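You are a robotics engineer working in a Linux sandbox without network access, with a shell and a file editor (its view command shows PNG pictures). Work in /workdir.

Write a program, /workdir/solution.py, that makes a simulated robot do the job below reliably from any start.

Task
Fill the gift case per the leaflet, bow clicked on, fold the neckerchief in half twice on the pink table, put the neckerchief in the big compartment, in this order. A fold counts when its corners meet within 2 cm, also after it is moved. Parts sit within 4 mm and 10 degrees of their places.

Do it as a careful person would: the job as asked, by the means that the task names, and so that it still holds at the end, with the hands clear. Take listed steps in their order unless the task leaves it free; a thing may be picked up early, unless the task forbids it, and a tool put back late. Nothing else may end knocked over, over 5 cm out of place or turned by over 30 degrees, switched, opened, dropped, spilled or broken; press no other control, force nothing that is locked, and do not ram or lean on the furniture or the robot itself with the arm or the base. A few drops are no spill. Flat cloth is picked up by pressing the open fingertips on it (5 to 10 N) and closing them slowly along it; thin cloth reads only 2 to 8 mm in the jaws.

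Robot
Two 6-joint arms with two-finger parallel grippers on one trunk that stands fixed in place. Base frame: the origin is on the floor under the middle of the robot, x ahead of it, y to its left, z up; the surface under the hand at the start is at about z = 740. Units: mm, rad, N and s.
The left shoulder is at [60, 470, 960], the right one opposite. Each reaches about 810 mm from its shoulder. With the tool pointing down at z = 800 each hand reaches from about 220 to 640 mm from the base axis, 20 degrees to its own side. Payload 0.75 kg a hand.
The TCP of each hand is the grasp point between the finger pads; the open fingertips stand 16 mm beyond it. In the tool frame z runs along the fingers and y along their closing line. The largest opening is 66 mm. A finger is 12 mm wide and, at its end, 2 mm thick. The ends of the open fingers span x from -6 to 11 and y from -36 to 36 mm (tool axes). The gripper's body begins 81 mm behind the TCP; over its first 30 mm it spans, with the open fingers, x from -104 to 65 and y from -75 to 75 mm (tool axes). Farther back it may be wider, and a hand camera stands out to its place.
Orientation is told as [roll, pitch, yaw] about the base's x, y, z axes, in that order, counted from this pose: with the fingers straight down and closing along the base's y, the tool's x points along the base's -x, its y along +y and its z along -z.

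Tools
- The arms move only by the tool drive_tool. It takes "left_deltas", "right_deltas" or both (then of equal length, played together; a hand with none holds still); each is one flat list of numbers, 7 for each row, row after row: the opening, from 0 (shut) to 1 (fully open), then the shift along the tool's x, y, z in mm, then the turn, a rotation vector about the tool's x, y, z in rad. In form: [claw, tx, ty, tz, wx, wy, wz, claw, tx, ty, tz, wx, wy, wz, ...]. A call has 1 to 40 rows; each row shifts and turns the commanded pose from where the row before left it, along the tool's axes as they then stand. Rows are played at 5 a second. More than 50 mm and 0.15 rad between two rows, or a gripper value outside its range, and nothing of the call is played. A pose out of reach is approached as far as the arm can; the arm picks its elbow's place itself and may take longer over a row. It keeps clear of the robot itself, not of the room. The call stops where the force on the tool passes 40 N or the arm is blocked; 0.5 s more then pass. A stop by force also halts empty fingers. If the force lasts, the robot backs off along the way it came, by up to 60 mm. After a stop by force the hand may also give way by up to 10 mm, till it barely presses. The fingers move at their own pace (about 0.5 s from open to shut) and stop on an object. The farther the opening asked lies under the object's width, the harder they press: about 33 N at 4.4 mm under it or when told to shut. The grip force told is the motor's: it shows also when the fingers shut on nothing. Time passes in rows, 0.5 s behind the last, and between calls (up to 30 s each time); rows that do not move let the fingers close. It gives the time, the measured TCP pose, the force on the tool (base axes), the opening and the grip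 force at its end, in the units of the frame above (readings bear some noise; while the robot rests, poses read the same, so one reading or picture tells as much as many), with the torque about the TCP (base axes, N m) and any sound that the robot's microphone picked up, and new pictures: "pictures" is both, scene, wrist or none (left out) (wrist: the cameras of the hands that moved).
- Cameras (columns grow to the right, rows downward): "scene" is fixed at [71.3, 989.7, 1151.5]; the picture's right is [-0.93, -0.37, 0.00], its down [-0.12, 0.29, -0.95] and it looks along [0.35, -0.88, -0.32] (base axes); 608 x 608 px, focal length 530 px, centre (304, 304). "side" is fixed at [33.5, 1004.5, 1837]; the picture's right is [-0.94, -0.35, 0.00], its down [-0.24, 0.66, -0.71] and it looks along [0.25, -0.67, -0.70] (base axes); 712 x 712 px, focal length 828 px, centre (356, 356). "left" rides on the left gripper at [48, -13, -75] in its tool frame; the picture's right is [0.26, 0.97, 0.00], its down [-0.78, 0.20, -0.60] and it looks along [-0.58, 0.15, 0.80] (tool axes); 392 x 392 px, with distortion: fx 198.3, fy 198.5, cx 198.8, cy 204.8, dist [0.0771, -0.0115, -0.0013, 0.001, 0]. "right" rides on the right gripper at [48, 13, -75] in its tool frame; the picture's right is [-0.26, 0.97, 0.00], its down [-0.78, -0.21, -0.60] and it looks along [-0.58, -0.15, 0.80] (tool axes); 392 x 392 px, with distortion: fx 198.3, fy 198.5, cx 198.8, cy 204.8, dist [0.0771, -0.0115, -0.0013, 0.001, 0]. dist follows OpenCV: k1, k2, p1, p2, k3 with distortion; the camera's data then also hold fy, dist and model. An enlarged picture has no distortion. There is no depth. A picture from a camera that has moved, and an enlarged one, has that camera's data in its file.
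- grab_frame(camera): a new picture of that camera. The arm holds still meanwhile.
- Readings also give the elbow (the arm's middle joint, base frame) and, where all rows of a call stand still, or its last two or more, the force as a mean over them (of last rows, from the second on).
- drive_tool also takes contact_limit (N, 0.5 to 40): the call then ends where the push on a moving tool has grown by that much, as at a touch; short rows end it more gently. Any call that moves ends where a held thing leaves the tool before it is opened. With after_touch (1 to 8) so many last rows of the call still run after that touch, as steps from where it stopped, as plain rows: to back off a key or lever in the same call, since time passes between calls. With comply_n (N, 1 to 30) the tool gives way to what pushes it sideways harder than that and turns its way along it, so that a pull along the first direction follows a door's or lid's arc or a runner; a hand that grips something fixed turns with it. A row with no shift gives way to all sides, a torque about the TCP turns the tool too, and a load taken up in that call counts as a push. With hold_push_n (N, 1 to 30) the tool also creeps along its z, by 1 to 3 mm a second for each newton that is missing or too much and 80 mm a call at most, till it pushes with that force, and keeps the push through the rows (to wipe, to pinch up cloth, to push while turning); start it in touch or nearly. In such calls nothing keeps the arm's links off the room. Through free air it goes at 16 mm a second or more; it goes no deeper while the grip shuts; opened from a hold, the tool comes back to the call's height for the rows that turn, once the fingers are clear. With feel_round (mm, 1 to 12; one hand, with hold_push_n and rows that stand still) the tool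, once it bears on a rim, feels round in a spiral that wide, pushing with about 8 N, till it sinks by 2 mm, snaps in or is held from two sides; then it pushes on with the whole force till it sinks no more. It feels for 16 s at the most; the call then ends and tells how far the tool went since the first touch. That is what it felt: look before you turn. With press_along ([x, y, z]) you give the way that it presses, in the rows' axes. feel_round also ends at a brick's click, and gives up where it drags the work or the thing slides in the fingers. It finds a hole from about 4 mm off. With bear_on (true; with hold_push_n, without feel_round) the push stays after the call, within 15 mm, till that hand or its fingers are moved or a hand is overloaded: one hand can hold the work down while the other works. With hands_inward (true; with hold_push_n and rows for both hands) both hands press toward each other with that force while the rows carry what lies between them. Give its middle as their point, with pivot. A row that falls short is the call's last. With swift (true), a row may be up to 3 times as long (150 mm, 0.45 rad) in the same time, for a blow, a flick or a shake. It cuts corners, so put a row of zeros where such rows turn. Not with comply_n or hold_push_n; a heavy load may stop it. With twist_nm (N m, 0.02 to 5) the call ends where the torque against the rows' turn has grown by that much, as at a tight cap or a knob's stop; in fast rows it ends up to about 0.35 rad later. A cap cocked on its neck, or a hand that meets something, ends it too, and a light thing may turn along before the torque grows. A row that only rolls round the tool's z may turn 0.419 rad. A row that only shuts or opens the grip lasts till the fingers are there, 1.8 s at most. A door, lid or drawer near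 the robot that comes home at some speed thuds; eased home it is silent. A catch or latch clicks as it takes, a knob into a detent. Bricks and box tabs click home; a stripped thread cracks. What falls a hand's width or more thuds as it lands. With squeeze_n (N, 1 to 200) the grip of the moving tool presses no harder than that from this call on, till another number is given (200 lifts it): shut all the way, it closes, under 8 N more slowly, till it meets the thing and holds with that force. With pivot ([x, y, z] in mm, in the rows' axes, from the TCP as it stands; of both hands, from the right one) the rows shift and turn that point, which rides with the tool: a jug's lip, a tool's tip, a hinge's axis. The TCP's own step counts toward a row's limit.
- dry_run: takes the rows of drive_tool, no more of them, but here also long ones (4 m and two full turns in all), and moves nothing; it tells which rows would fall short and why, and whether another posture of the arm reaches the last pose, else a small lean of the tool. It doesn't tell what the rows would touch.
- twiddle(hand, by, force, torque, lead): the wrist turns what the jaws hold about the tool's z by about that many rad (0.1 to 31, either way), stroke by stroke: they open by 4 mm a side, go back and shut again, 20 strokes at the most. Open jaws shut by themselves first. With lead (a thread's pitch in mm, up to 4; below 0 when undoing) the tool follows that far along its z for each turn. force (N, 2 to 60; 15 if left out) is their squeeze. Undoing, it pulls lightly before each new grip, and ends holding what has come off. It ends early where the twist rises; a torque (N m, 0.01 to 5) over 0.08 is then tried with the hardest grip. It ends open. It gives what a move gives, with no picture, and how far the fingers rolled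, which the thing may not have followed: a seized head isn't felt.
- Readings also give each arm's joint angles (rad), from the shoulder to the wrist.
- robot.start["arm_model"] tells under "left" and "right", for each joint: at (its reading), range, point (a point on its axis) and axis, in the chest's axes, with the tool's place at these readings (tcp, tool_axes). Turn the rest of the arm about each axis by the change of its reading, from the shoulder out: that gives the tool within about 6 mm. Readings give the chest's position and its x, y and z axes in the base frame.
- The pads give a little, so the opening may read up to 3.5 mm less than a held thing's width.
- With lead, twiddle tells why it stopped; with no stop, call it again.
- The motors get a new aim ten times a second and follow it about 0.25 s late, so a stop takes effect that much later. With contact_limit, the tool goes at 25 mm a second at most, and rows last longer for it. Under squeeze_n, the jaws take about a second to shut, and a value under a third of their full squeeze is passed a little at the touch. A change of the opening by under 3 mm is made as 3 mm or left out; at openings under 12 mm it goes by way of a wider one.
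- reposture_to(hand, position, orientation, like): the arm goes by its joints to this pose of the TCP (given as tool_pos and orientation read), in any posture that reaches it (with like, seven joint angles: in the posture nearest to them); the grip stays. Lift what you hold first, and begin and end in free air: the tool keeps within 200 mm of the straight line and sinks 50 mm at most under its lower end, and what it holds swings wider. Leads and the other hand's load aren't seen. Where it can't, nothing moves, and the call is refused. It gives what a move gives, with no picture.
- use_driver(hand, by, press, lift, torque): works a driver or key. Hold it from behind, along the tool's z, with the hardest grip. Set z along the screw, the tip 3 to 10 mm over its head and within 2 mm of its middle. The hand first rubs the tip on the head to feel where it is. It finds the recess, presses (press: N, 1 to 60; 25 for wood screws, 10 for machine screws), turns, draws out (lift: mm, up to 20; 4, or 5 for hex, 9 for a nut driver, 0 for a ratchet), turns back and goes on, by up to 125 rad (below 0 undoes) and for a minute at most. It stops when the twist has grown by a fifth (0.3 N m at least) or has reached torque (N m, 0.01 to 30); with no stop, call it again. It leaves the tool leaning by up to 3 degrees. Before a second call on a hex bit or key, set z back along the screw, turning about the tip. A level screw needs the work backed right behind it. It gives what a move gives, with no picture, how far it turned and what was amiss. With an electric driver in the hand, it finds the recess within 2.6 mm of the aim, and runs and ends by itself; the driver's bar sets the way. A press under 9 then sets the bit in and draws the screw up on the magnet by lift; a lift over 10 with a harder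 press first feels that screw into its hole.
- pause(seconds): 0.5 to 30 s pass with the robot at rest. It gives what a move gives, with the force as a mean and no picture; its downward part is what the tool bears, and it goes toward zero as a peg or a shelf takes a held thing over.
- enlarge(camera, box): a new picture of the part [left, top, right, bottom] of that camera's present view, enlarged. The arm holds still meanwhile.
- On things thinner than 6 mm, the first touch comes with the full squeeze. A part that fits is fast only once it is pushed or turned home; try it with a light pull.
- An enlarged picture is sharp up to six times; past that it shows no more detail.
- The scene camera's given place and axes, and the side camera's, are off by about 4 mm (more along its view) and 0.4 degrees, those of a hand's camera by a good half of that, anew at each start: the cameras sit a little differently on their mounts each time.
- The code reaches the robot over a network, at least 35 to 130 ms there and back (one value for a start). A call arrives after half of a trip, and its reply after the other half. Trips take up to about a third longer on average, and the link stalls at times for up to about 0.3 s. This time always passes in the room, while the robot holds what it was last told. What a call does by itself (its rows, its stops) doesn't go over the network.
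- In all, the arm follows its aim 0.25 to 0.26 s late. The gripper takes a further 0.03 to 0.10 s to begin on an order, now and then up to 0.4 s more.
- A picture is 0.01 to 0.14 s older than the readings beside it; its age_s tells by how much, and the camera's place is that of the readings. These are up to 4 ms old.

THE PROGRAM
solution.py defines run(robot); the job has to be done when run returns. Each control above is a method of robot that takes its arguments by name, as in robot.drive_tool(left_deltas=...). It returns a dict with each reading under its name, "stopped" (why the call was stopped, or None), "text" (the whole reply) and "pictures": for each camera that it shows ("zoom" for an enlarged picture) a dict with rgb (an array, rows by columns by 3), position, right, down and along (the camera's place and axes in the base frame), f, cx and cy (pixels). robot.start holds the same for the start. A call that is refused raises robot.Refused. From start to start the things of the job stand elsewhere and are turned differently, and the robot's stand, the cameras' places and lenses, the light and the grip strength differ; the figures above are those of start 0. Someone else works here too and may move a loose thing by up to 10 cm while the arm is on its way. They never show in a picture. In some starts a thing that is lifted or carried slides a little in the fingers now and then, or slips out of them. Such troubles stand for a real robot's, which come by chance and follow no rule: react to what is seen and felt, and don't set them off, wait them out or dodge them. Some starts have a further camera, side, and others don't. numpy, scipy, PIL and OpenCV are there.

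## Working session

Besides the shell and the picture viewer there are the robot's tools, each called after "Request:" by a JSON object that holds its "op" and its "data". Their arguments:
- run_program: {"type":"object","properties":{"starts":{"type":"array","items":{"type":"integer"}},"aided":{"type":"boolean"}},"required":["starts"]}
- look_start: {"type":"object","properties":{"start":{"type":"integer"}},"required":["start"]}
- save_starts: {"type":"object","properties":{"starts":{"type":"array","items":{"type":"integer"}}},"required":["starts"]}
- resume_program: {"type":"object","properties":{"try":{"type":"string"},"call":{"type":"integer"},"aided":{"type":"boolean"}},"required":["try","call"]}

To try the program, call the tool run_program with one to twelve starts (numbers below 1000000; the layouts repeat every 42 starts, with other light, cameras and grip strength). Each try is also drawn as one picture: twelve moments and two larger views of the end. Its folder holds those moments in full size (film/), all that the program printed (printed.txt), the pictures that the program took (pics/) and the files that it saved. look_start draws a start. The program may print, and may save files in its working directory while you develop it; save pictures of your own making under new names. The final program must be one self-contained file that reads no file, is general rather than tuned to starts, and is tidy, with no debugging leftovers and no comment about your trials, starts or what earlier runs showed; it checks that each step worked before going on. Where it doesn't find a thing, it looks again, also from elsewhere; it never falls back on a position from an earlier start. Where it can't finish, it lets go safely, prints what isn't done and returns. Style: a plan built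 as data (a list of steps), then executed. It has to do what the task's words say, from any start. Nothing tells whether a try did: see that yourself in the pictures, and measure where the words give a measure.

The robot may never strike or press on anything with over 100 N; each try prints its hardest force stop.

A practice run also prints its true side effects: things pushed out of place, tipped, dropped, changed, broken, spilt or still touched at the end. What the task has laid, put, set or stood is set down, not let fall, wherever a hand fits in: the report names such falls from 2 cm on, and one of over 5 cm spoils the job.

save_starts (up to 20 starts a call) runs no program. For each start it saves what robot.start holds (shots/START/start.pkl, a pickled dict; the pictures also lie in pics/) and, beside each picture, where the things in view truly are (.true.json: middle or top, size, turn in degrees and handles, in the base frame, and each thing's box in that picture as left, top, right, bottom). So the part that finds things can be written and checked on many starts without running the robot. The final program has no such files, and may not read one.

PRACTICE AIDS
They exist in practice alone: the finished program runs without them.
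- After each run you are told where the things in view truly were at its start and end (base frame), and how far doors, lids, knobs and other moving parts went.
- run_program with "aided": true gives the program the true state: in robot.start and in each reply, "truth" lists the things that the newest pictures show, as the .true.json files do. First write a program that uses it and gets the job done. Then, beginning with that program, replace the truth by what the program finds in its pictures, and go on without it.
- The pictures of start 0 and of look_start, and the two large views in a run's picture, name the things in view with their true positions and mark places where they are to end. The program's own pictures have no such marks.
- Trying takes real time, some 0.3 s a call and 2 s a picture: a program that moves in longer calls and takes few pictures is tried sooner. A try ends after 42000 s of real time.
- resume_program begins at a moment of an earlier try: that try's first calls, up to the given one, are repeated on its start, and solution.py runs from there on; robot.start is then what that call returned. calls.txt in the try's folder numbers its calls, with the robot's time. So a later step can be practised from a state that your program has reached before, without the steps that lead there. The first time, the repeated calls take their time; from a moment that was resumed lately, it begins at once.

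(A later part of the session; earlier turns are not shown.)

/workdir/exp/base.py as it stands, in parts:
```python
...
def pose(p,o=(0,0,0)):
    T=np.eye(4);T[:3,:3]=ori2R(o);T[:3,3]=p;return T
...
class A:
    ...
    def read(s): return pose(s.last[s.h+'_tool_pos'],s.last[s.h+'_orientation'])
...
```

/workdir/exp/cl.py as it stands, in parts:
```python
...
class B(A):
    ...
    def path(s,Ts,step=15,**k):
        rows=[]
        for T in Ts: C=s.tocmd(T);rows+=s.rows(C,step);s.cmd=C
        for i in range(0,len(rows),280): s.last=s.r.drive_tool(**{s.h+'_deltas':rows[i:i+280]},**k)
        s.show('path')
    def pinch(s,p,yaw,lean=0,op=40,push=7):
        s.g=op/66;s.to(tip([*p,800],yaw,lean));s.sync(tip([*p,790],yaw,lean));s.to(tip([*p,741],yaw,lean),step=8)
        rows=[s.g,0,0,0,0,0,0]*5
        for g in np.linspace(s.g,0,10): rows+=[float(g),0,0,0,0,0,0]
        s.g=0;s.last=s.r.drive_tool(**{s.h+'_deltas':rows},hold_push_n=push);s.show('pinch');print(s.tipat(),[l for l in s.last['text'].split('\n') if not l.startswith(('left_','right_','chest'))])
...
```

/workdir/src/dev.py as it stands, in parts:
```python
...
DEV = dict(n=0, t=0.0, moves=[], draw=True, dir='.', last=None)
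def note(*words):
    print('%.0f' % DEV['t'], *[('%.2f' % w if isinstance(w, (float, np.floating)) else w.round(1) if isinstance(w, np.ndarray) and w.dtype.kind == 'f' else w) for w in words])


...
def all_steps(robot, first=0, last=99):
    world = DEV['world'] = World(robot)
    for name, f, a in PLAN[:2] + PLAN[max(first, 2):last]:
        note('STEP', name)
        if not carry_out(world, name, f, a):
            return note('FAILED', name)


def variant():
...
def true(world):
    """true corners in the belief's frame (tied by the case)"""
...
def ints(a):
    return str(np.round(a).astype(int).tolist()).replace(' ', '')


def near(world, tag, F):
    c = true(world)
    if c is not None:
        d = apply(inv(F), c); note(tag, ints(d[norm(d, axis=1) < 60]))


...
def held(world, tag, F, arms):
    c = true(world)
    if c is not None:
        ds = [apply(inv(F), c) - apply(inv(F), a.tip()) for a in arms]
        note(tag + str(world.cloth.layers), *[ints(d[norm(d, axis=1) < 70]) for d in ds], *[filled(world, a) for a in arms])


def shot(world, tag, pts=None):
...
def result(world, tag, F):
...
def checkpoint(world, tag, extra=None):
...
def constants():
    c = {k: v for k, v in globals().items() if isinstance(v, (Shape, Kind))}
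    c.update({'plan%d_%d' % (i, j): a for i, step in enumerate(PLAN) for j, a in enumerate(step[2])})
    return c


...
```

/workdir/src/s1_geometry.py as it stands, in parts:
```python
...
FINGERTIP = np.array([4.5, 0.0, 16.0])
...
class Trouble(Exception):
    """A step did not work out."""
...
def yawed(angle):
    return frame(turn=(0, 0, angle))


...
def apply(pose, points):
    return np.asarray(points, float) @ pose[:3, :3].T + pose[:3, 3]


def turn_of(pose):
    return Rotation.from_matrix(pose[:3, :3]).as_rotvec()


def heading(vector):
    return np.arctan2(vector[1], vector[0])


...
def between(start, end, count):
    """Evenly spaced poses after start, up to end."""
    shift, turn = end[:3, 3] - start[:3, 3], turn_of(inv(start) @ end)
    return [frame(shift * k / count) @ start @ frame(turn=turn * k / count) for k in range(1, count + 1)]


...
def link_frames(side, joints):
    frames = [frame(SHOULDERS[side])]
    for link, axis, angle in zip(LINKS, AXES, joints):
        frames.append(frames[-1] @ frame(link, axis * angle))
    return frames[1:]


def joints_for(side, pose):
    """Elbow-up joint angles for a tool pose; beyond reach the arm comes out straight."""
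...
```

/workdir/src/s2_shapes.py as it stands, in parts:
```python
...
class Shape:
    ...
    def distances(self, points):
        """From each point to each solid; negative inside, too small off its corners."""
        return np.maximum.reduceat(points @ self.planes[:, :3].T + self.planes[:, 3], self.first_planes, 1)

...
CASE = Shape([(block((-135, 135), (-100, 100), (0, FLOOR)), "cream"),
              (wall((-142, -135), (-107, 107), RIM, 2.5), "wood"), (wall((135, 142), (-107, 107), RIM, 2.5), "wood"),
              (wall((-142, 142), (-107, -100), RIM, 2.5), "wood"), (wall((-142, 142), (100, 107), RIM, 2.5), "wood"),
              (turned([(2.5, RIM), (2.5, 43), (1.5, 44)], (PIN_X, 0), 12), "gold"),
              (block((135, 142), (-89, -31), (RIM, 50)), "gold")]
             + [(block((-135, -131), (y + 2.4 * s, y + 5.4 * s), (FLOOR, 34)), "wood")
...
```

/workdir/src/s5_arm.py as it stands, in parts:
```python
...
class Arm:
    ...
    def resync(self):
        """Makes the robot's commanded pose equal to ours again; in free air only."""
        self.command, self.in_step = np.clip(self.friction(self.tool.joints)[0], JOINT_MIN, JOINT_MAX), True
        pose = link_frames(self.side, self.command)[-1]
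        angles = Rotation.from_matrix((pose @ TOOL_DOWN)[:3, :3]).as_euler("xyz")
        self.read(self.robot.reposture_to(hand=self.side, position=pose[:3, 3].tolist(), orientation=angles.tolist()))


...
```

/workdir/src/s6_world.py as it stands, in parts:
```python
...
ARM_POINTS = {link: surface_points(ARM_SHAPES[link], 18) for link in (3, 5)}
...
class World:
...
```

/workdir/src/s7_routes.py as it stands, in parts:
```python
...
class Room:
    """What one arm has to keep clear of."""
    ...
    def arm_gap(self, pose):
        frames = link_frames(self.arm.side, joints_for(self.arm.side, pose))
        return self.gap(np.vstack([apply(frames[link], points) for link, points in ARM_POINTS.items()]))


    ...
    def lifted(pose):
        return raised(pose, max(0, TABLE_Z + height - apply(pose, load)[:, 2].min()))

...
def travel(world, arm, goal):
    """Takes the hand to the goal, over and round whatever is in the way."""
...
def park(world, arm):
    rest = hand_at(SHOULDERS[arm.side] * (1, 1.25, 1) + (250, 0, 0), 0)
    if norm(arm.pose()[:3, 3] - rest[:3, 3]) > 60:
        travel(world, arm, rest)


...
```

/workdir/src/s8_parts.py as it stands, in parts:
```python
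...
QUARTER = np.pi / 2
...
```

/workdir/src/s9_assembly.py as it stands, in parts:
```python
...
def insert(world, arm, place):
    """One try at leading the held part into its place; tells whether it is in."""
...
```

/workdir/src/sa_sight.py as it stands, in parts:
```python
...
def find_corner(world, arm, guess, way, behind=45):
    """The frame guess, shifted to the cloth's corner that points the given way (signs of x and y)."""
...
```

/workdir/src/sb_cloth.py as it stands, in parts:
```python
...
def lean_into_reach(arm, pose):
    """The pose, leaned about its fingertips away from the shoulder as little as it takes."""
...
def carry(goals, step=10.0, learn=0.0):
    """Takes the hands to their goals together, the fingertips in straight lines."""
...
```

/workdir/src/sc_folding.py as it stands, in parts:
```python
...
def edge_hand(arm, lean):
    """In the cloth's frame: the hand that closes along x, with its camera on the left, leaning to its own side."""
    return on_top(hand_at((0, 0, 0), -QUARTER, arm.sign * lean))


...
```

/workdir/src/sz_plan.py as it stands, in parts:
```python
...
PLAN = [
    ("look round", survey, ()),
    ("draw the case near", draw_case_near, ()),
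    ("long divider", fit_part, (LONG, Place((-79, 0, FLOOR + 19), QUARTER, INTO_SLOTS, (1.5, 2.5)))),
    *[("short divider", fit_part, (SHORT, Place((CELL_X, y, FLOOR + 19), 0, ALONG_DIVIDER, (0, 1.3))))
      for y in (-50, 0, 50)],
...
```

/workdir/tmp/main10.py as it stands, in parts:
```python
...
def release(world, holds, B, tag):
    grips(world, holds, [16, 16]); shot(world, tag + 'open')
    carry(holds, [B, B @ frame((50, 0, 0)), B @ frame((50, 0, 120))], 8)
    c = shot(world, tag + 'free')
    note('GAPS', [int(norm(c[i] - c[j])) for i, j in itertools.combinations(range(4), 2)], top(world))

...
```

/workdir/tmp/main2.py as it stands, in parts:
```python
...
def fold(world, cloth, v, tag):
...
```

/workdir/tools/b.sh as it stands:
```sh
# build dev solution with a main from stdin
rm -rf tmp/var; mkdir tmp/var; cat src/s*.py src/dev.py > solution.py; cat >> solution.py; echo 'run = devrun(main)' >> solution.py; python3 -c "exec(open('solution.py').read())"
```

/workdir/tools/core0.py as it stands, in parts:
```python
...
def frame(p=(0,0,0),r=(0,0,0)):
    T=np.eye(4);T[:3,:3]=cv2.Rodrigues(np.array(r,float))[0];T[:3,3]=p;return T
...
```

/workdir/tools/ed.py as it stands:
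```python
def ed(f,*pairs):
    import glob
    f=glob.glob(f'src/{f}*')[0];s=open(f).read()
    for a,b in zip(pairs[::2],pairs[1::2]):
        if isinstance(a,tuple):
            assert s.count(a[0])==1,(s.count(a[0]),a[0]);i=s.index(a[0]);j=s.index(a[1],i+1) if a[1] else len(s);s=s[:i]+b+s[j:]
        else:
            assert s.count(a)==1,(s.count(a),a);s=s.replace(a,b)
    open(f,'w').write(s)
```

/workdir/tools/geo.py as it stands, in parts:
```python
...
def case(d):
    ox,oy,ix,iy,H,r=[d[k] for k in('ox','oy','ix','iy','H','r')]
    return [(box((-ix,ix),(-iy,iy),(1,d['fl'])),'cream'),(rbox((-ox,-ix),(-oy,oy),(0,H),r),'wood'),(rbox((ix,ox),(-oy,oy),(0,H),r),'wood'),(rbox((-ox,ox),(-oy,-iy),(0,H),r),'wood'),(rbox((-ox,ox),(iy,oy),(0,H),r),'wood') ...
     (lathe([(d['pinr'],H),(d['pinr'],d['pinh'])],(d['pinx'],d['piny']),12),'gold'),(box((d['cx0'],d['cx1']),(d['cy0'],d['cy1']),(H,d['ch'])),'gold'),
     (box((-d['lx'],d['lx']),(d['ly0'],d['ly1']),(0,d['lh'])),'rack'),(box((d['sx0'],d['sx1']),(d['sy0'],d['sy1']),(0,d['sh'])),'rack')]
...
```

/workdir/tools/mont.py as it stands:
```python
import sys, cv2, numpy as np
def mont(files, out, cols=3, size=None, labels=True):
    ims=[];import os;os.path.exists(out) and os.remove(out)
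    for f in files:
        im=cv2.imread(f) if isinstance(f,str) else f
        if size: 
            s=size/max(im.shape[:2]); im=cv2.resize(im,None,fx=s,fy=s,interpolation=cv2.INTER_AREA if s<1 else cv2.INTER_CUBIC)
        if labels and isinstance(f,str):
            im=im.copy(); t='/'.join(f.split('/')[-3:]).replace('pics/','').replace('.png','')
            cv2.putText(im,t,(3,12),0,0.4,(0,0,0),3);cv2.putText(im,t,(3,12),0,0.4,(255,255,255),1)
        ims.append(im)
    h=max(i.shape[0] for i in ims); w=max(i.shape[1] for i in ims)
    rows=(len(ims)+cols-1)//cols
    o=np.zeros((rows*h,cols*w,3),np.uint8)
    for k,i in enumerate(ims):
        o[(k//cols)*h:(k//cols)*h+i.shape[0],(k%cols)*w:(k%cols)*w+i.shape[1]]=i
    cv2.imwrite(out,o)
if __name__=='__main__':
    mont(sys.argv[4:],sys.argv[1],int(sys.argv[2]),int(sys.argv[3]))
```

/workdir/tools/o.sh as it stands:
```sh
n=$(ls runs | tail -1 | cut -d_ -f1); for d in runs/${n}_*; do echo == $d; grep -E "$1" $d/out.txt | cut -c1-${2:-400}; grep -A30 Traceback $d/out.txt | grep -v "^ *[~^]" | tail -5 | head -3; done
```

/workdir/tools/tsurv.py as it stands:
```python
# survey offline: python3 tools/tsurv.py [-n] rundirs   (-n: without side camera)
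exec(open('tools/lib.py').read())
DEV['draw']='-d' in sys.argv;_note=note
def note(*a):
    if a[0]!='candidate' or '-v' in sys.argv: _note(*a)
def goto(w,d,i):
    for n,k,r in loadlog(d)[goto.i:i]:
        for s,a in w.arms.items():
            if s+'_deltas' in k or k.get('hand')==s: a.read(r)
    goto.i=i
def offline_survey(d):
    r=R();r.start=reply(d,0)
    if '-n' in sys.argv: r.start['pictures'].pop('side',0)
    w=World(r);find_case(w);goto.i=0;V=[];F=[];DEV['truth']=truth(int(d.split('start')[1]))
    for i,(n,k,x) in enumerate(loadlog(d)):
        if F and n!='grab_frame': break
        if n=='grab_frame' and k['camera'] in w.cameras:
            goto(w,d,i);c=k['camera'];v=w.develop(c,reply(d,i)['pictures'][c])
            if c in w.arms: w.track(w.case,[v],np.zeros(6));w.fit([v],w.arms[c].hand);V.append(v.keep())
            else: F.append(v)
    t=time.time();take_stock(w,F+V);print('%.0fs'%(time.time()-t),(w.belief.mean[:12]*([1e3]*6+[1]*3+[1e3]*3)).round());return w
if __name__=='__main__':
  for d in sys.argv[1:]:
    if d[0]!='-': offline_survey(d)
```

```bash
cd /workdir; free -m; cat tmp/mem.py | head -20; grep -vE "candidate|settle|ERR" runs/055_start7/out.txt | cut -c1-150 | sed -n '/STEP first/,$p'; python3 tools/mont.py tmp/m.png 3 520 runs/055_start7/c*.jpg
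```

```text
               total        used        free      shared  buff/cache   available
Mem:            3984         319        3682          13         211        3664
Swap:              0           0           0
import sys,resource;sys.argv=['x']
exec(open('tools/tsurv.py').read())
print(resource.getrusage(0).ru_maxrss/1e3)
offline_survey('runs/021_start3');print(resource.getrusage(0).ru_maxrss/1e3)
71 STEP first fold
81 STAGE [-2.4 37.2] -17.50
89 touch right [-0.1 -0.2  1.5] [ 1.   7.1 -1.8] [-1.2 -0.9  7.2]
96 STAGE [-6.8 -5.5] 1.95
100 CORNER right [[0,-1,0]]
108 CORNER left [[-2,-2,0]]
114 touch right [ 1.1 -0.3  0.6] [-2.5  3.9 -3.6] [-0.2 -0.8 19.5]
120 touch left [ 1.2 -0.3  1. ] [-0.  -9.4  1.4] [ 2.9 -5.3 13.6]
125 TEST ['r', 'l'] [1.4, 0.3]
125 HELD1 [[-1,-12,4]] [[-2,13,8]] 30 25
126 CORNER left [[4,-3,6]]
134 touch left [ 1.8 -1.   0.7] [  0.8 -13.4  -0.6] [ 0.6 -1.6 12.7]
139 TEST ['l'] [1.8]
139 HELD1 [[-6,19,1]] 23
146 SEEN left [[-7,45,0]]
146 SEEN right [[3,-5,0]]
151 SEEN left [[-1,-2,0]]
151 SEEN right [[-1,-5,0]]
156 CHECKPOINT over1 102
158 LAND1 [[-1,-13,5],[3,-15,-4]] [[2,18,-2],[4,24,-8]] 30 7
164 END1 gap 11 xy 9 [[2,335,4],[6,5,6],[-3,1,0],[-1,340,0]] 13 0.46
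176 OUTLINE [ 386.4 -224.8] 104.60 [327.9 133.5] [144.6 348.7] 0.92
176 CHECKPOINT fold1 115
176 STEP swing the neckerchief round
189 touch right [1.9 1.5 1.8] [ 7.9 -3.5 -1.8] [1.4 0.1 8.9]
202 STEP second fold
210 OUTLINE [ 428.6 -290.6] 12.00 [326.  139.5] [344.5 147.9] 0.92
210 STAGE [ -54.8 -101.7] -0.61
221 touch right [0.8 0.4 1.2] [ 1.1 -0.9  0.4] [0.3 1.1 5.3]
233 OUTLINE [ 463.1 -187.1] 11.18 [324.3 146.3] [348.  152.1] 0.91
233 STAGE [ 3.4 -2.6] -1.43
236 CORNER right [[0,-1,8],[-2,5,0]]
243 CORNER left []
251 touch right [-0.4 -1.2  0.2] [-0.6  3.  -1.2] [ 0.2  0.2 15. ]
257 touch left [ 1.  -0.1  0.7] [-0.7 -7.9 -7.3] [ 1.5 -4.3  9.2]
262 TEST ['r', 'l'] [1.9, 1.8]
262 HELD2 [[-12,-25,0],[-2,-17,-1]] [] 22 20
269 SEEN left []
269 SEEN right [[2,-3,4],[4,2,0]]
275 SEEN left []
275 SEEN right [[2,-1,4],[4,3,0]]
280 CHECKPOINT over2 177
282 LAND2 [[11,-23,-5],[-6,-25,8],[-1,-16,-1],[10,-18,-5]] [] 30 4
292 END2 gap 21 xy 12 [[6,1,0],[-1,0,19],[-3,9,10],[5,5,0]] 32 0.21
302 OUTLINE [ 376.4 -146.8] -3.80 [111.  138.3] [144.2 148.9] 0.87
302 CHECKPOINT fold2 190
302 STEP neckerchief into the big compartment
313 OUTLINE [ 372.9 -147.8] -6.87 [107.3 138.9] [143.1 145.4] 0.89
313 STAGE [  57.4 -106.3] 83.46
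321 touch right [ 0.6 -0.   1.8] [ 1.6 -1.4  2.9] [-0.6 -1.   7.5]
341 OUTLINE [ 425.4 -152.3] -97.72 [126.  134.2] [149.3 141.4] 0.88
341 STAGE [5.2 7.6] -7.40
353 touch right [0.6 0.8 1.5] [-3.  -5.3 -2.6] [0.1 0.4 6.5]
364 OUTLINE [ 427.5 -146.1] -89.41 [123.1 134.8] [148. 140.] 0.89
364 STAGE [-0.1  0.6] 0.91
364 FLAT4 gap 19 xy 10 [[77,-64,0],[72,-66,17],[68,-60,9],[77,-59,0]] 32 0.19
364 CHECKPOINT ready 218
377 touch right [0.3 0.7 1.2] [-1.5 -4.3 -5.3] [-0.7 -1.4 12.6]
382 TEST ['r'] [0.0]
neckerchief into the big compartment: the fingers have no hold of the neckerchief
382 TROUBLE the fingers have no hold of the neckerchief
395 OUTLINE [ 428.5 -172.8] -85.88 [125.7 134.3] [141.2 145.7] 0.89
395 STAGE [25.5 -2.3] 4.44
409 touch right [0.3 0.4 1.2] [-1.  -5.2 -1.9] [0.3 0.5 9.1]
419 OUTLINE [ 443.3 -142.7] -92.51 [100.7 107. ] [144.8 143. ] 0.85
419 STAGE [ 7.7 19.2] -2.19
432 touch right [0.2 0.2 1.3] [-0.5 -5.2 -0.9] [-1.  -1.6  8.4]
443 OUTLINE [ 426.2 -132.4] -86.24 [102.3 107.4] [146. 138.] 0.85
443 STAGE [-3.2 -3.5] 4.08
443 FLAT4 gap 19 xy 9 [[86,-78,0],[78,-81,17],[77,-74,9],[84,-73,0]] 27 0.19
443 CHECKPOINT ready 256
456 touch right [1.3 0.8 0.9] [0.6 3.2 5.6] [ 0.3 -0.4 13.3]
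461 TEST ['r'] [1.8]
464 GAP 30
466 GAP 30
468 GAP 30
472 GAP 21
477 INCASE4 gap 36 xy 36 [[88,-47,10],[78,-50,24],[60,-70,10],[81,-45,6]] 37 0.19
real 1590.5053327083588 cpu 21.214828704
```

View /workdir/tmp/m.png

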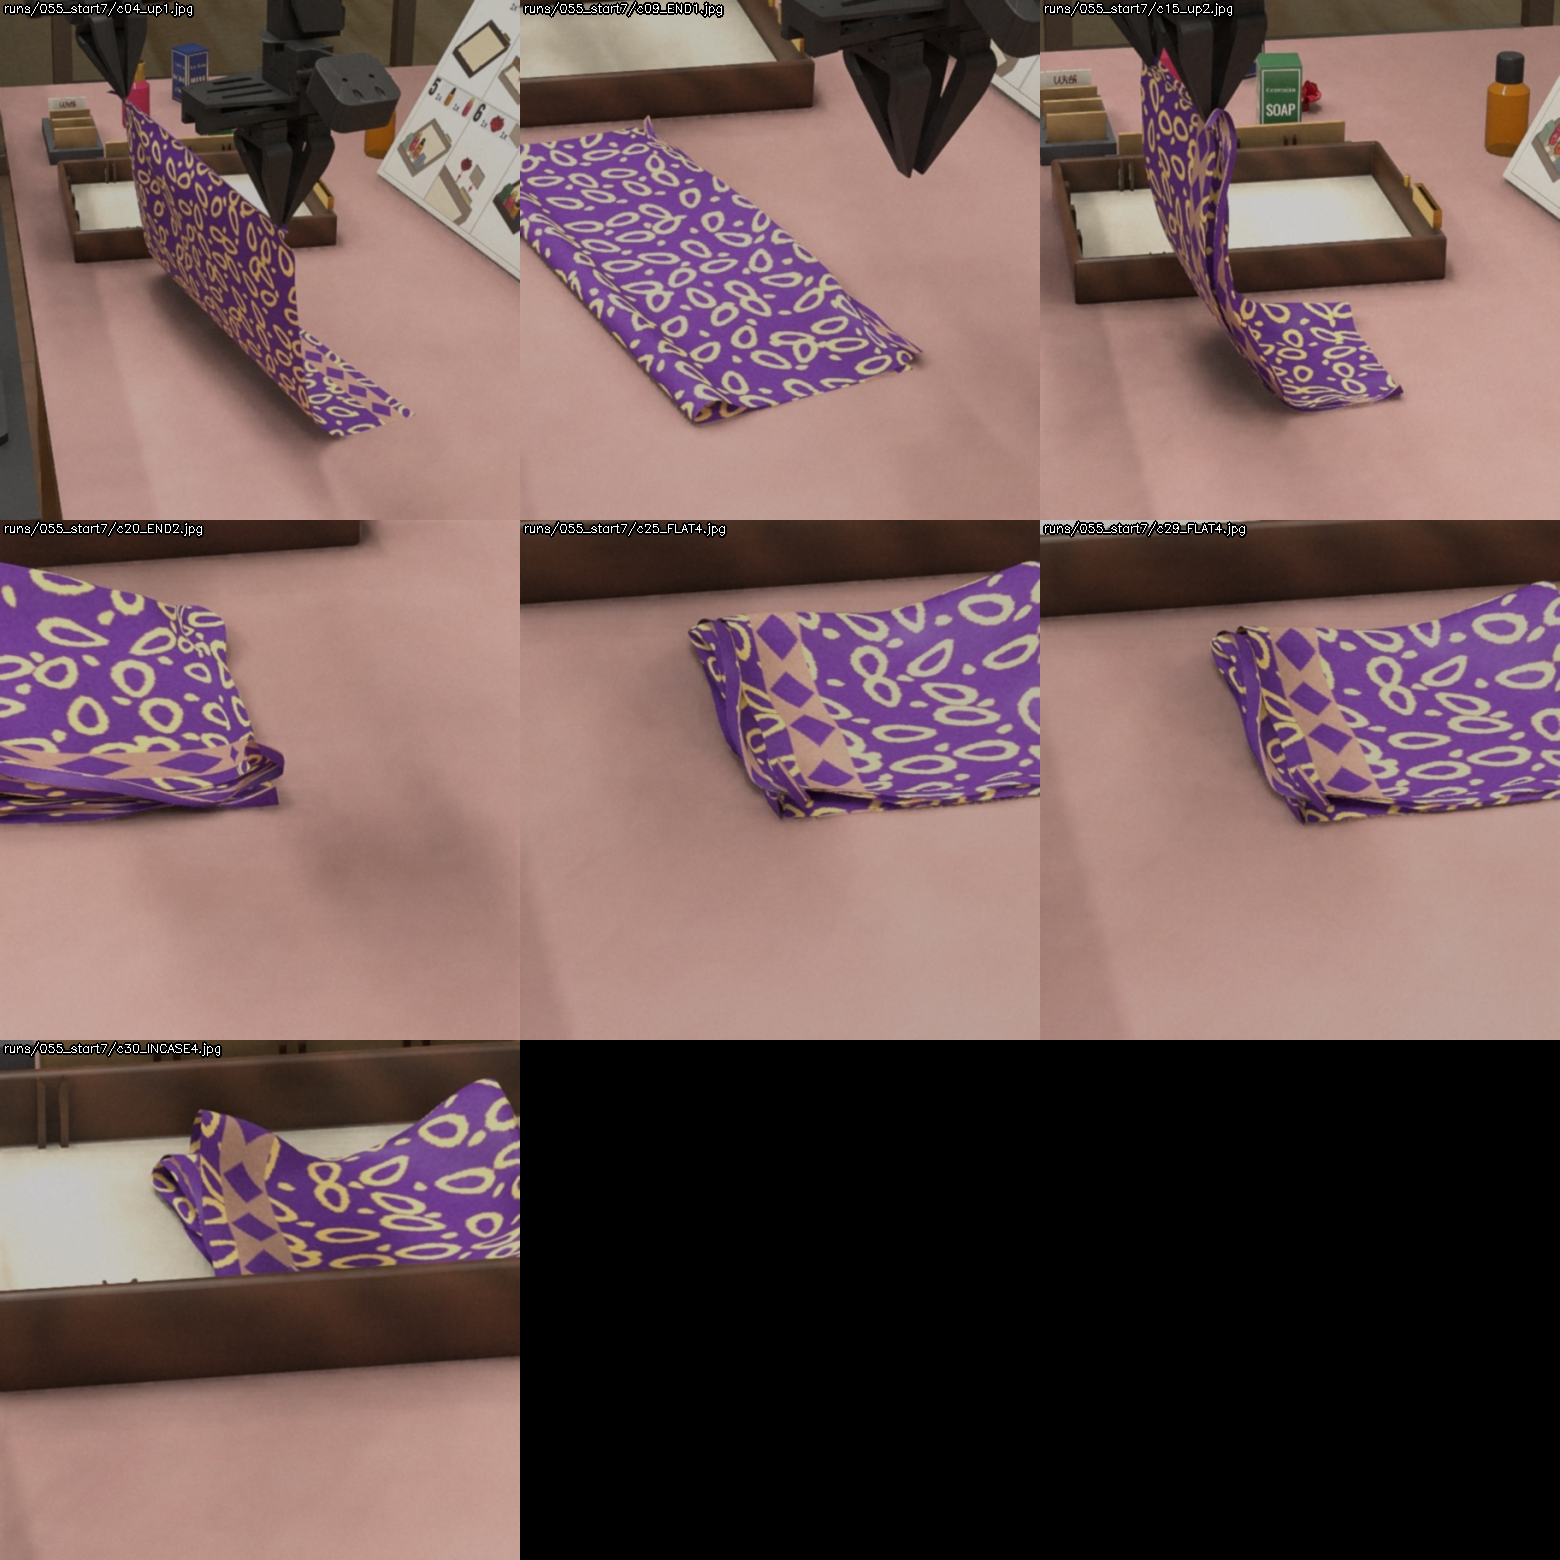

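```bash
cd /workdir; for d in runs/04[6-9]_* runs/05[0-5]_*; do echo -n "${d#runs/}: "; grep OUTLINE $d/out.txt | sed -E 's/.*OUTLINE \[[^]]*\] [-0-9.]+ \[ *([0-9]+)[.0-9]* +([0-9]+)[.0-9]* *\].*/\1x\2/' | uniq | tr '\n' ' '; echo; done | grep x
```

```text
046_start1: 328x153 324x153 327x154 140x148 151x144 152x145 
046_start15: 330x147 327x154 329x148 140x154 145x153 146x154 
046_start3: 331x154 330x153 148x156 150x158 149x159 
046_start7: 328x143 328x146 326x147 146x147 144x145 109x139 
047_start1: 331x149 330x151 331x149 143x150 144x152 139x153 132x150 129x150 119x149 128x150 121x146 
047_start15: 329x156 325x156 326x157 151x162 145x162 140x162 147x162 128x150 137x150 141x149 133x150 117x148 
047_start3: 326x168 327x168 324x169 
047_start7: 326x160 325x157 325x160 145x159 146x159 137x146 135x146 118x145 118x144 108x142 114x142 
048_start1: 330x142 326x146 328x143 150x149 145x149 148x149 
048_start15: 330x129 329x134 331x131 
048_start19: 329x154 324x154 323x155 146x160 143x159 145x157 
048_start20: 324x133 328x134 323x134 
048_start3: 330x129 329x129 329x130 144x130 145x131 
048_start7: 327x141 326x144 327x141 138x145 132x145 142x144 
049_start1: 330x147 330x152 329x149 148x152 149x152 
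049_start15: 330x140 330x142 323x161 140x157 145x156 144x155 
049_start19: 329x163 328x165 327x164 146x163 145x161 146x130 
049_start20: 331x147 332x153 332x148 148x155 148x156 
049_start3: 333x153 332x154 330x153 135x161 132x159 138x160 
049_start7: 329x144 326x151 328x145 125x155 122x157 121x157 
050_start1: 331x144 329x146 331x144 162x148 155x148 157x146 
050_start20: 330x166 327x167 326x165 145x169 139x168 141x168 
051_start1: 326x148 325x155 
051_start15: 330x153 328x153 329x154 143x154 144x154 143x154 
051_start19: 330x148 324x150 163x150 158x149 161x150 
051_start20: 330x147 330x153 329x152 148x155 147x155 148x154 
051_start3: 329x161 330x159 327x161 328x160 140x162 141x163 141x164 
051_start7: 328x143 324x150 322x149 135x153 130x154 132x146 
053_start3: 331x160 330x161 329x160 147x159 147x160 145x159 146x159 
053_start4: 330x144 327x144 329x144 146x147 145x147 107x135 143x146 141x146 
055_start1: 330x150 329x157 329x154 147x159 143x159 146x161 
055_start11: 335x159 334x159 333x159 149x159 148x160 148x159 146x159 
055_start3: 332x158 334x157 334x158 151x159 142x160 144x160 
055_start7: 327x133 326x139 324x146 111x138 107x138 126x134 123x134 125x134 100x107 102x107 
```

```bash
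cd /workdir; cat > tmp/x2.py <<'EOF'
def main(robot):
    world = World(robot); L = world.arms['left']; R = world.arms['right']
    L.resync(); R.resync(); park(world, R)
    P = frame((300, -150, 905), (0, 0, 0.22)) @ edge_hand(L, 0.4)
    travel(world, L, P)
    for z in (165,):
        for tilt in (0, 0.2, 0.35, 0.5):
            out = []
            for x in range(280, 200, -10):
                G = lean_into_reach(L, frame((x, -160, 740 + z), (0, 0, 0.22)) @ frame(turn=(0, tilt, 0)) @ edge_hand(L, 0.4))
                D = inv(link_frames('left', L.command)[-1]) @ G
                r = robot.dry_run(left_deltas=[0, *D[:3, 3], *turn_of(D)])
                if 'body' in r['text'] or 'short' in r['text']:
                    break
            print(z, tilt, x, np.degrees(np.arccos(-G[2, 2])), r['text'][:300])
EOF
cat tmp/x2.py | sh tools/b.sh
```

```text
(no output)
```

Request:
{"op": "run_program", "data": {"starts": [3], "aided": true}}

```text
start 3: the program ran to its end; ended at 15 s after 36 calls; force stops 0; side effects: none; picture: runs/057_start3/film.png
truly, at the start (base frame, mm): long divider middle [468.0, 384.0, 759.0], turned -105.0 degrees; short divider middle [285.0, 333.0, 765.0], turned -90.0 degrees; short divider middle [285.0, 297.0, 765.0], turned -90.0 degrees; short divider middle [285.0, 261.0, 765.0], turned -90.0 degrees; greeting card middle [285.0, 369.0, 767.0], turned 0.0 degrees; soap box middle [658.0, 245.0, 779.0], turned 167.0 degrees; rose water bottle middle [659.0, 353.0, 785.0], turned -116.0 degrees; amber oil bottle middle [554.0, 239.0, 785.0], turned -101.0 degrees; incense box middle [275.0, 497.0, 779.0], turned 113.0 degrees; red bow middle [359.0, 325.0, 752.0], turned -66.0 degrees; neckerchief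 middle [482.0, -276.0, 740.0], its own corners [[321.0, -97.0, 740.0], [303.0, -437.0, 740.0], [643.0, -455.0, 740.0], [661.0, -115.0, 740.0]], 100% lying open; pink table top [580.0, -70.0, 740.0], turned -90.0 degrees; big compartment top [447.0, 45.0, 746.0], turned -90.0 degrees; gift case middle [415.0, 45.0, 765.0], turned -90.0 degrees
truly, at the end (base frame, mm): long divider middle [468.0, 384.0, 759.0], turned -105.0 degrees; short divider middle [285.0, 333.0, 765.0], turned -90.0 degrees; short divider middle [285.0, 297.0, 765.0], turned -90.0 degrees; short divider middle [285.0, 261.0, 765.0], turned -90.0 degrees; greeting card middle [285.0, 369.0, 767.0], turned 0.0 degrees; soap box middle [658.0, 245.0, 779.0], turned 167.0 degrees; rose water bottle middle [659.0, 353.0, 785.0], turned -116.0 degrees; amber oil bottle middle [554.0, 239.0, 785.0], turned -101.0 degrees; incense box middle [275.0, 497.0, 779.0], turned 113.0 degrees; red bow middle [359.0, 325.0, 752.0], turned -66.0 degrees; neckerchief middle [482.0, -276.0, 740.0], its own corners [[321.0, -97.0, 740.0], [303.0, -437.0, 740.0], [643.0, -455.0, 740.0], [661.0, -115.0, 740.0]], 100% lying open; pink table top [580.0, -70.0, 740.0], turned -90.0 degrees; big compartment top [447.0, 45.0, 746.0], turned -90.0 degrees; gift case middle [415.0, 45.0, 765.0], turned -90.0 degrees
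```

```bash
cd /workdir; sh tools/o.sh . 330
```

```text
== runs/057_start3
165 0 210 22.91831180523293 every row is in reach
165 0.2 210 25.484582481924203 every row is in reach
165 0.35 210 30.0922138755373 every row is in reach
165 0.5 210 36.069144490065376 every row is in reach
real 12.46246600151062 cpu 0.456164396
```

```bash
cd /workdir; cat > tools/off.py <<'EOF'
# offline: exec(open('tools/off.py').read()); world, extra = load('runs/.../cp_x.pkl')
import glob, sys, types, pickle
src = ''.join(open(f).read() for f in sorted(glob.glob('src/s*.py')) + ['src/dev.py'])
exec(src)
def load(f):
    known = constants()
    class U(pickle.Unpickler):
        def persistent_load(self, k): return known.get(k)
        def find_class(self, m, n): return globals()[n] if m.startswith('<') else super().find_class(m, n)
    return U(open(f, 'rb')).load()[:2]
EOF
cat > tmp/t.py <<'EOF'
exec(open('tools/off.py').read())
for f in sorted(glob.glob('runs/055_*/cp_over*.pkl')):
    world, hem = load(f); L = world.arms['left']; K = world.case.pose()
    P = lean_into_reach(L, hem.place @ frame((-6, 0, 5)) @ hem.hands[L])
    fr = link_frames('left', joints_for('left', P)); pts = np.vstack([apply(fr[l], p) for l, p in ARM_POINTS.items()])
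    sol = [('case', CASE, K)] + [(a[0].name, a[0].shape, K @ a[1].local) for _, _, a in PLAN if len(a) == 2 and isinstance(a[0], Kind)]
    d = sorted((s.distances(apply(inv(T), pts)).min().round(), n) for n, s, T in sol)[:3]
    print(f[5:], apply(P, FINGERTIP).round(), 'lean %.2f yaw %.2f half %.0f' % (np.arccos(-P[2, 2]), heading(hem.place[:, 0]), hem.half), [(int(a), b) for a, b in d])
EOF
python3 tmp/t.py
```

```text
055_start1/cp_over1.pkl [ 432. -101.  747.] lean 0.54 yaw 0.28 half 152 [(25, 'incense box'), (25, 'long divider'), (28, 'case')]
055_start1/cp_over2.pkl [444. -91. 747.] lean 0.57 yaw 0.10 half 55 [(19, 'case'), (19, 'greeting card'), (30, 'red bow')]
055_start11/cp_over1.pkl [441. -87. 747.] lean 0.50 yaw 0.25 half 151 [(21, 'greeting card'), (25, 'case'), (31, 'long divider')]
055_start11/cp_over2.pkl [444. -75. 747.] lean 0.50 yaw 0.10 half 56 [(11, 'greeting card'), (20, 'case'), (32, 'red bow')]
055_start3/cp_over1.pkl [ 445. -100.  747.] lean 0.58 yaw 0.19 half 151 [(24, 'case'), (24, 'greeting card'), (28, 'long divider')]
055_start3/cp_over2.pkl [ 452. -109.  747.] lean 0.67 yaw 0.15 half 56 [(15, 'case'), (20, 'greeting card'), (30, 'long divider')]
055_start7/cp_over1.pkl [409. -69. 748.] lean 0.54 yaw 0.26 half 151 [(6, 'incense box'), (23, 'long divider'), (31, 'case')]
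055_start7/cp_over2.pkl [455. -99. 748.] lean 0.82 yaw -0.11 half 49 [(5, 'greeting card'), (6, 'case'), (25, 'red bow')]
```

```bash
cd /workdir; python3 - <<'EOF'
import json,glob
for s in (10,13,21):
    seen={}
    for f in glob.glob(f'shots/{s}/**/*.true.json',recursive=True):
        d=json.load(open(f)); d=d if isinstance(d,list) else d.get('things',d)
        for t in d:
            c=t.get('centre') or t.get('middle') or t.get('top')
            seen[(t['name'],tuple(c or ()))]=t.get('yaw')
    print(s,'; '.join(f"{n[:9]} {[int(x) for x in c]} {y}" for (n,c),y in seen.items()))
EOF
ls shots/10/*
```

```text
10 long divi [415, 102, 765] 0.0; short div [285, 233, 765] -90.0; short div [285, 197, 765] -90.0; short div [285, 161, 765] -90.0; greeting  [285, 269, 767] 0.0; soap box [464, 252, 779] 63.0; rose wate [325, 328, 785] -10.0; amber oil [576, 120, 785] 160.0; incense b [530, 369, 779] 25.0; red bow [555, 192, 752] -157.0; neckerchi [455, -396, 740] None; pink tabl [580, -170, 740] -90.0; big compa [447, -55, 746] -90.0; gift case [415, -55, 765] -90.0
13 long divi [415, 402, 765] 0.0; short div [285, 533, 765] -90.0; short div [285, 497, 765] -90.0; short div [285, 461, 765] -90.0; greeting  [285, 569, 767] 0.0; soap box [598, 546, 779] -62.0; rose wate [697, 503, 785] 34.0; amber oil [260, 632, 785] 33.0; incense b [504, 476, 779] -95.0; red bow [374, 537, 752] -26.0; neckerchi [421, -114, 740] None; pink tabl [580, 130, 740] -90.0; big compa [447, 245, 746] -90.0; gift case [415, 245, 765] -90.0
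21 long divi [330, 277, 759] 5.0; short div [285, 383, 765] -90.0; short div [285, 347, 765] -90.0; short div [285, 311, 765] -90.0; greeting  [285, 419, 767] 0.0; soap box [527, 305, 779] -95.0; rose wate [595, 329, 785] 92.0; amber oil [574, 458, 785] -176.0; incense b [556, 392, 779] 60.0; red bow [470, 395, 752] -157.0; neckerchi [376, -246, 740] None; pink tabl [580, -20, 740] -90.0; big compa [447, 95, 746] -90.0; gift case [415, 95, 765] -90.0
shots/10/start.pkl

shots/10/pics:
000_left.json
000_left.png
000_left.true.json
000_right.json
000_right.png
000_right.true.json
000_scene.json
000_scene.png
000_scene.true.json
000_side.json
000_side.png
000_side.true.json
```

```bash
cd /workdir; python3 - <<'EOF'
import sys; sys.path.insert(0,'tools')
from ed import ed
ed('sc', ('class Fold:', 'def edge_hand'), '''class Fold:
    """Both hands take the near edge, so far in from its ends, and lay it on the far edge.

    They land off that by (x, y), since the pleats between the fingers unroll when they are let go.
    """

    def __init__(self, layers, opening, insets, landing):
        self.layers, self.opening, self.insets, self.landing = layers, opening, insets, landing


''',
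('class Hem:', 'def fold_cloth'), '''class Hem:
    """The edge that both hands hold.  Its way is told from the place where it is to land."""

    def __init__(self, world, fold, pinches):
        right, left = (pinch.spot() for pinch in pinches.values())
        self.world, self.fold = world, fold
        self.place, self.half = between(left, right, 2)[0], norm((left - right)[:3, 3]) / 2
        self.hands = {arm: pinch.hand for arm, pinch in pinches.items()}

    def pose(self, arm, x, y, z):
        """The hand at its end of the hem, turned a little if it has to keep clear of the case."""
        room = Room(self.world, arm, [self.world.cloth], parked=True)
        spot = self.place @ frame((x, y + arm.sign * (self.half + 1), z))
        poses = [spot @ yawed(turn) @ self.hands[arm] for turn in (0, 0.08, -0.08, 0.16, -0.16, 0.3, -0.3)]
        return max(poses, key=lambda pose: min(room.arm_gap(lean_into_reach(arm, pose)), 15))

    def go(self, x, y, z, step=10.0, learn=0.0):
        carry({arm: self.pose(arm, x, y, z) for arm in self.hands}, step, learn)
        if not all(map(holding, self.hands)):
            raise Trouble("the neckerchief has slipped out")

    def aim(self, behind):
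        """Measures the far corners, which creep along while the cloth is lifted."""
        reach = self.half + self.fold.insets["right"]
        right, left = (find_corner(self.world, arm, self.place @ frame((0, arm.sign * reach, 0)), (1, arm.sign), behind)
                       for arm in self.hands)
        turn = np.clip(heading((inv(right) @ left)[:, 3]) - QUARTER, -0.2, 0.2)
        self.place = right @ yawed(turn) @ frame((0, reach, 0))
        near(self.world, "SEEN left", left), near(self.world, "SEEN right", right)  # DEV


def lay_over(world, hem):
    """Lifts the hem high, so that the far edge creeps into reach, lays the lower half out again and the upper on it."""
    aside = np.clip(apply(inv(hem.place), world.case.pose()[:3, 3] + (20, -166, 0))[1] - hem.half, -40, 40)
    for height in (50, 120, 210):
        hem.go(0, aside * (height > 50), height)
    hem.place = hem.place @ frame((130, aside, 0))
    hem.aim(60)
    x, y = hem.fold.landing
    hem.go(-178, 0, 160)
    shot(world, "up")  # DEV
    hem.go(-110, 0, 135)
    hem.go(-60, y, 100, 8, 0.7)
    hem.aim(25)
    hem.go(x - 16, y, 54, 8, 0.7)
    hem.go(x - 2, y, 24, 6, 0.7)
    checkpoint(world, "over%d" % hem.fold.layers, hem)  # DEV
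    hem.go(x, y, 2.5 + 1.2 * hem.fold.layers)
    held(world, "LAND", hem.place, hem.hands)  # DEV
    release(hem.hands, 7)
    result(world, "END", hem.place @ frame((0, -hem.half - hem.fold.insets["right"], 0)))  # DEV


''', 'hem = Hem(fold, take', 'hem = Hem(world, fold, take')
ed('sz', '{"left": 21, "right": 17})', '{"left": 21, "right": 17}, (-9, -4))', '{"left": 21, "right": 24})', '{"left": 21, "right": 24}, (-9, -12))')
ed('dev', "ints(apply(inv(F), c)), *DEV['top'])", "ints(rel), ints(apply(inv(F), c)[3 if len(rel) == 3 else 2, :2]), *DEV['top'])",
"        note(tag + str(world.cloth.layers), 'gap", "        rel = (d if len(d) == 2 else c[:3] - c[3]) @ F[:3, :3]\n        note(tag + str(world.cloth.layers), 'gap")
EOF
cat > tmp/cloth.py <<'EOF'
def main(robot):
    DEV.update(draw=False, checkpoints=True)
    if variant() % 2:
        PLAN[14][2][0].insets['right'] = 36
    all_steps(robot, 12)
EOF
cat tmp/cloth.py | sh tools/b.sh
```

```text
(no output)
```

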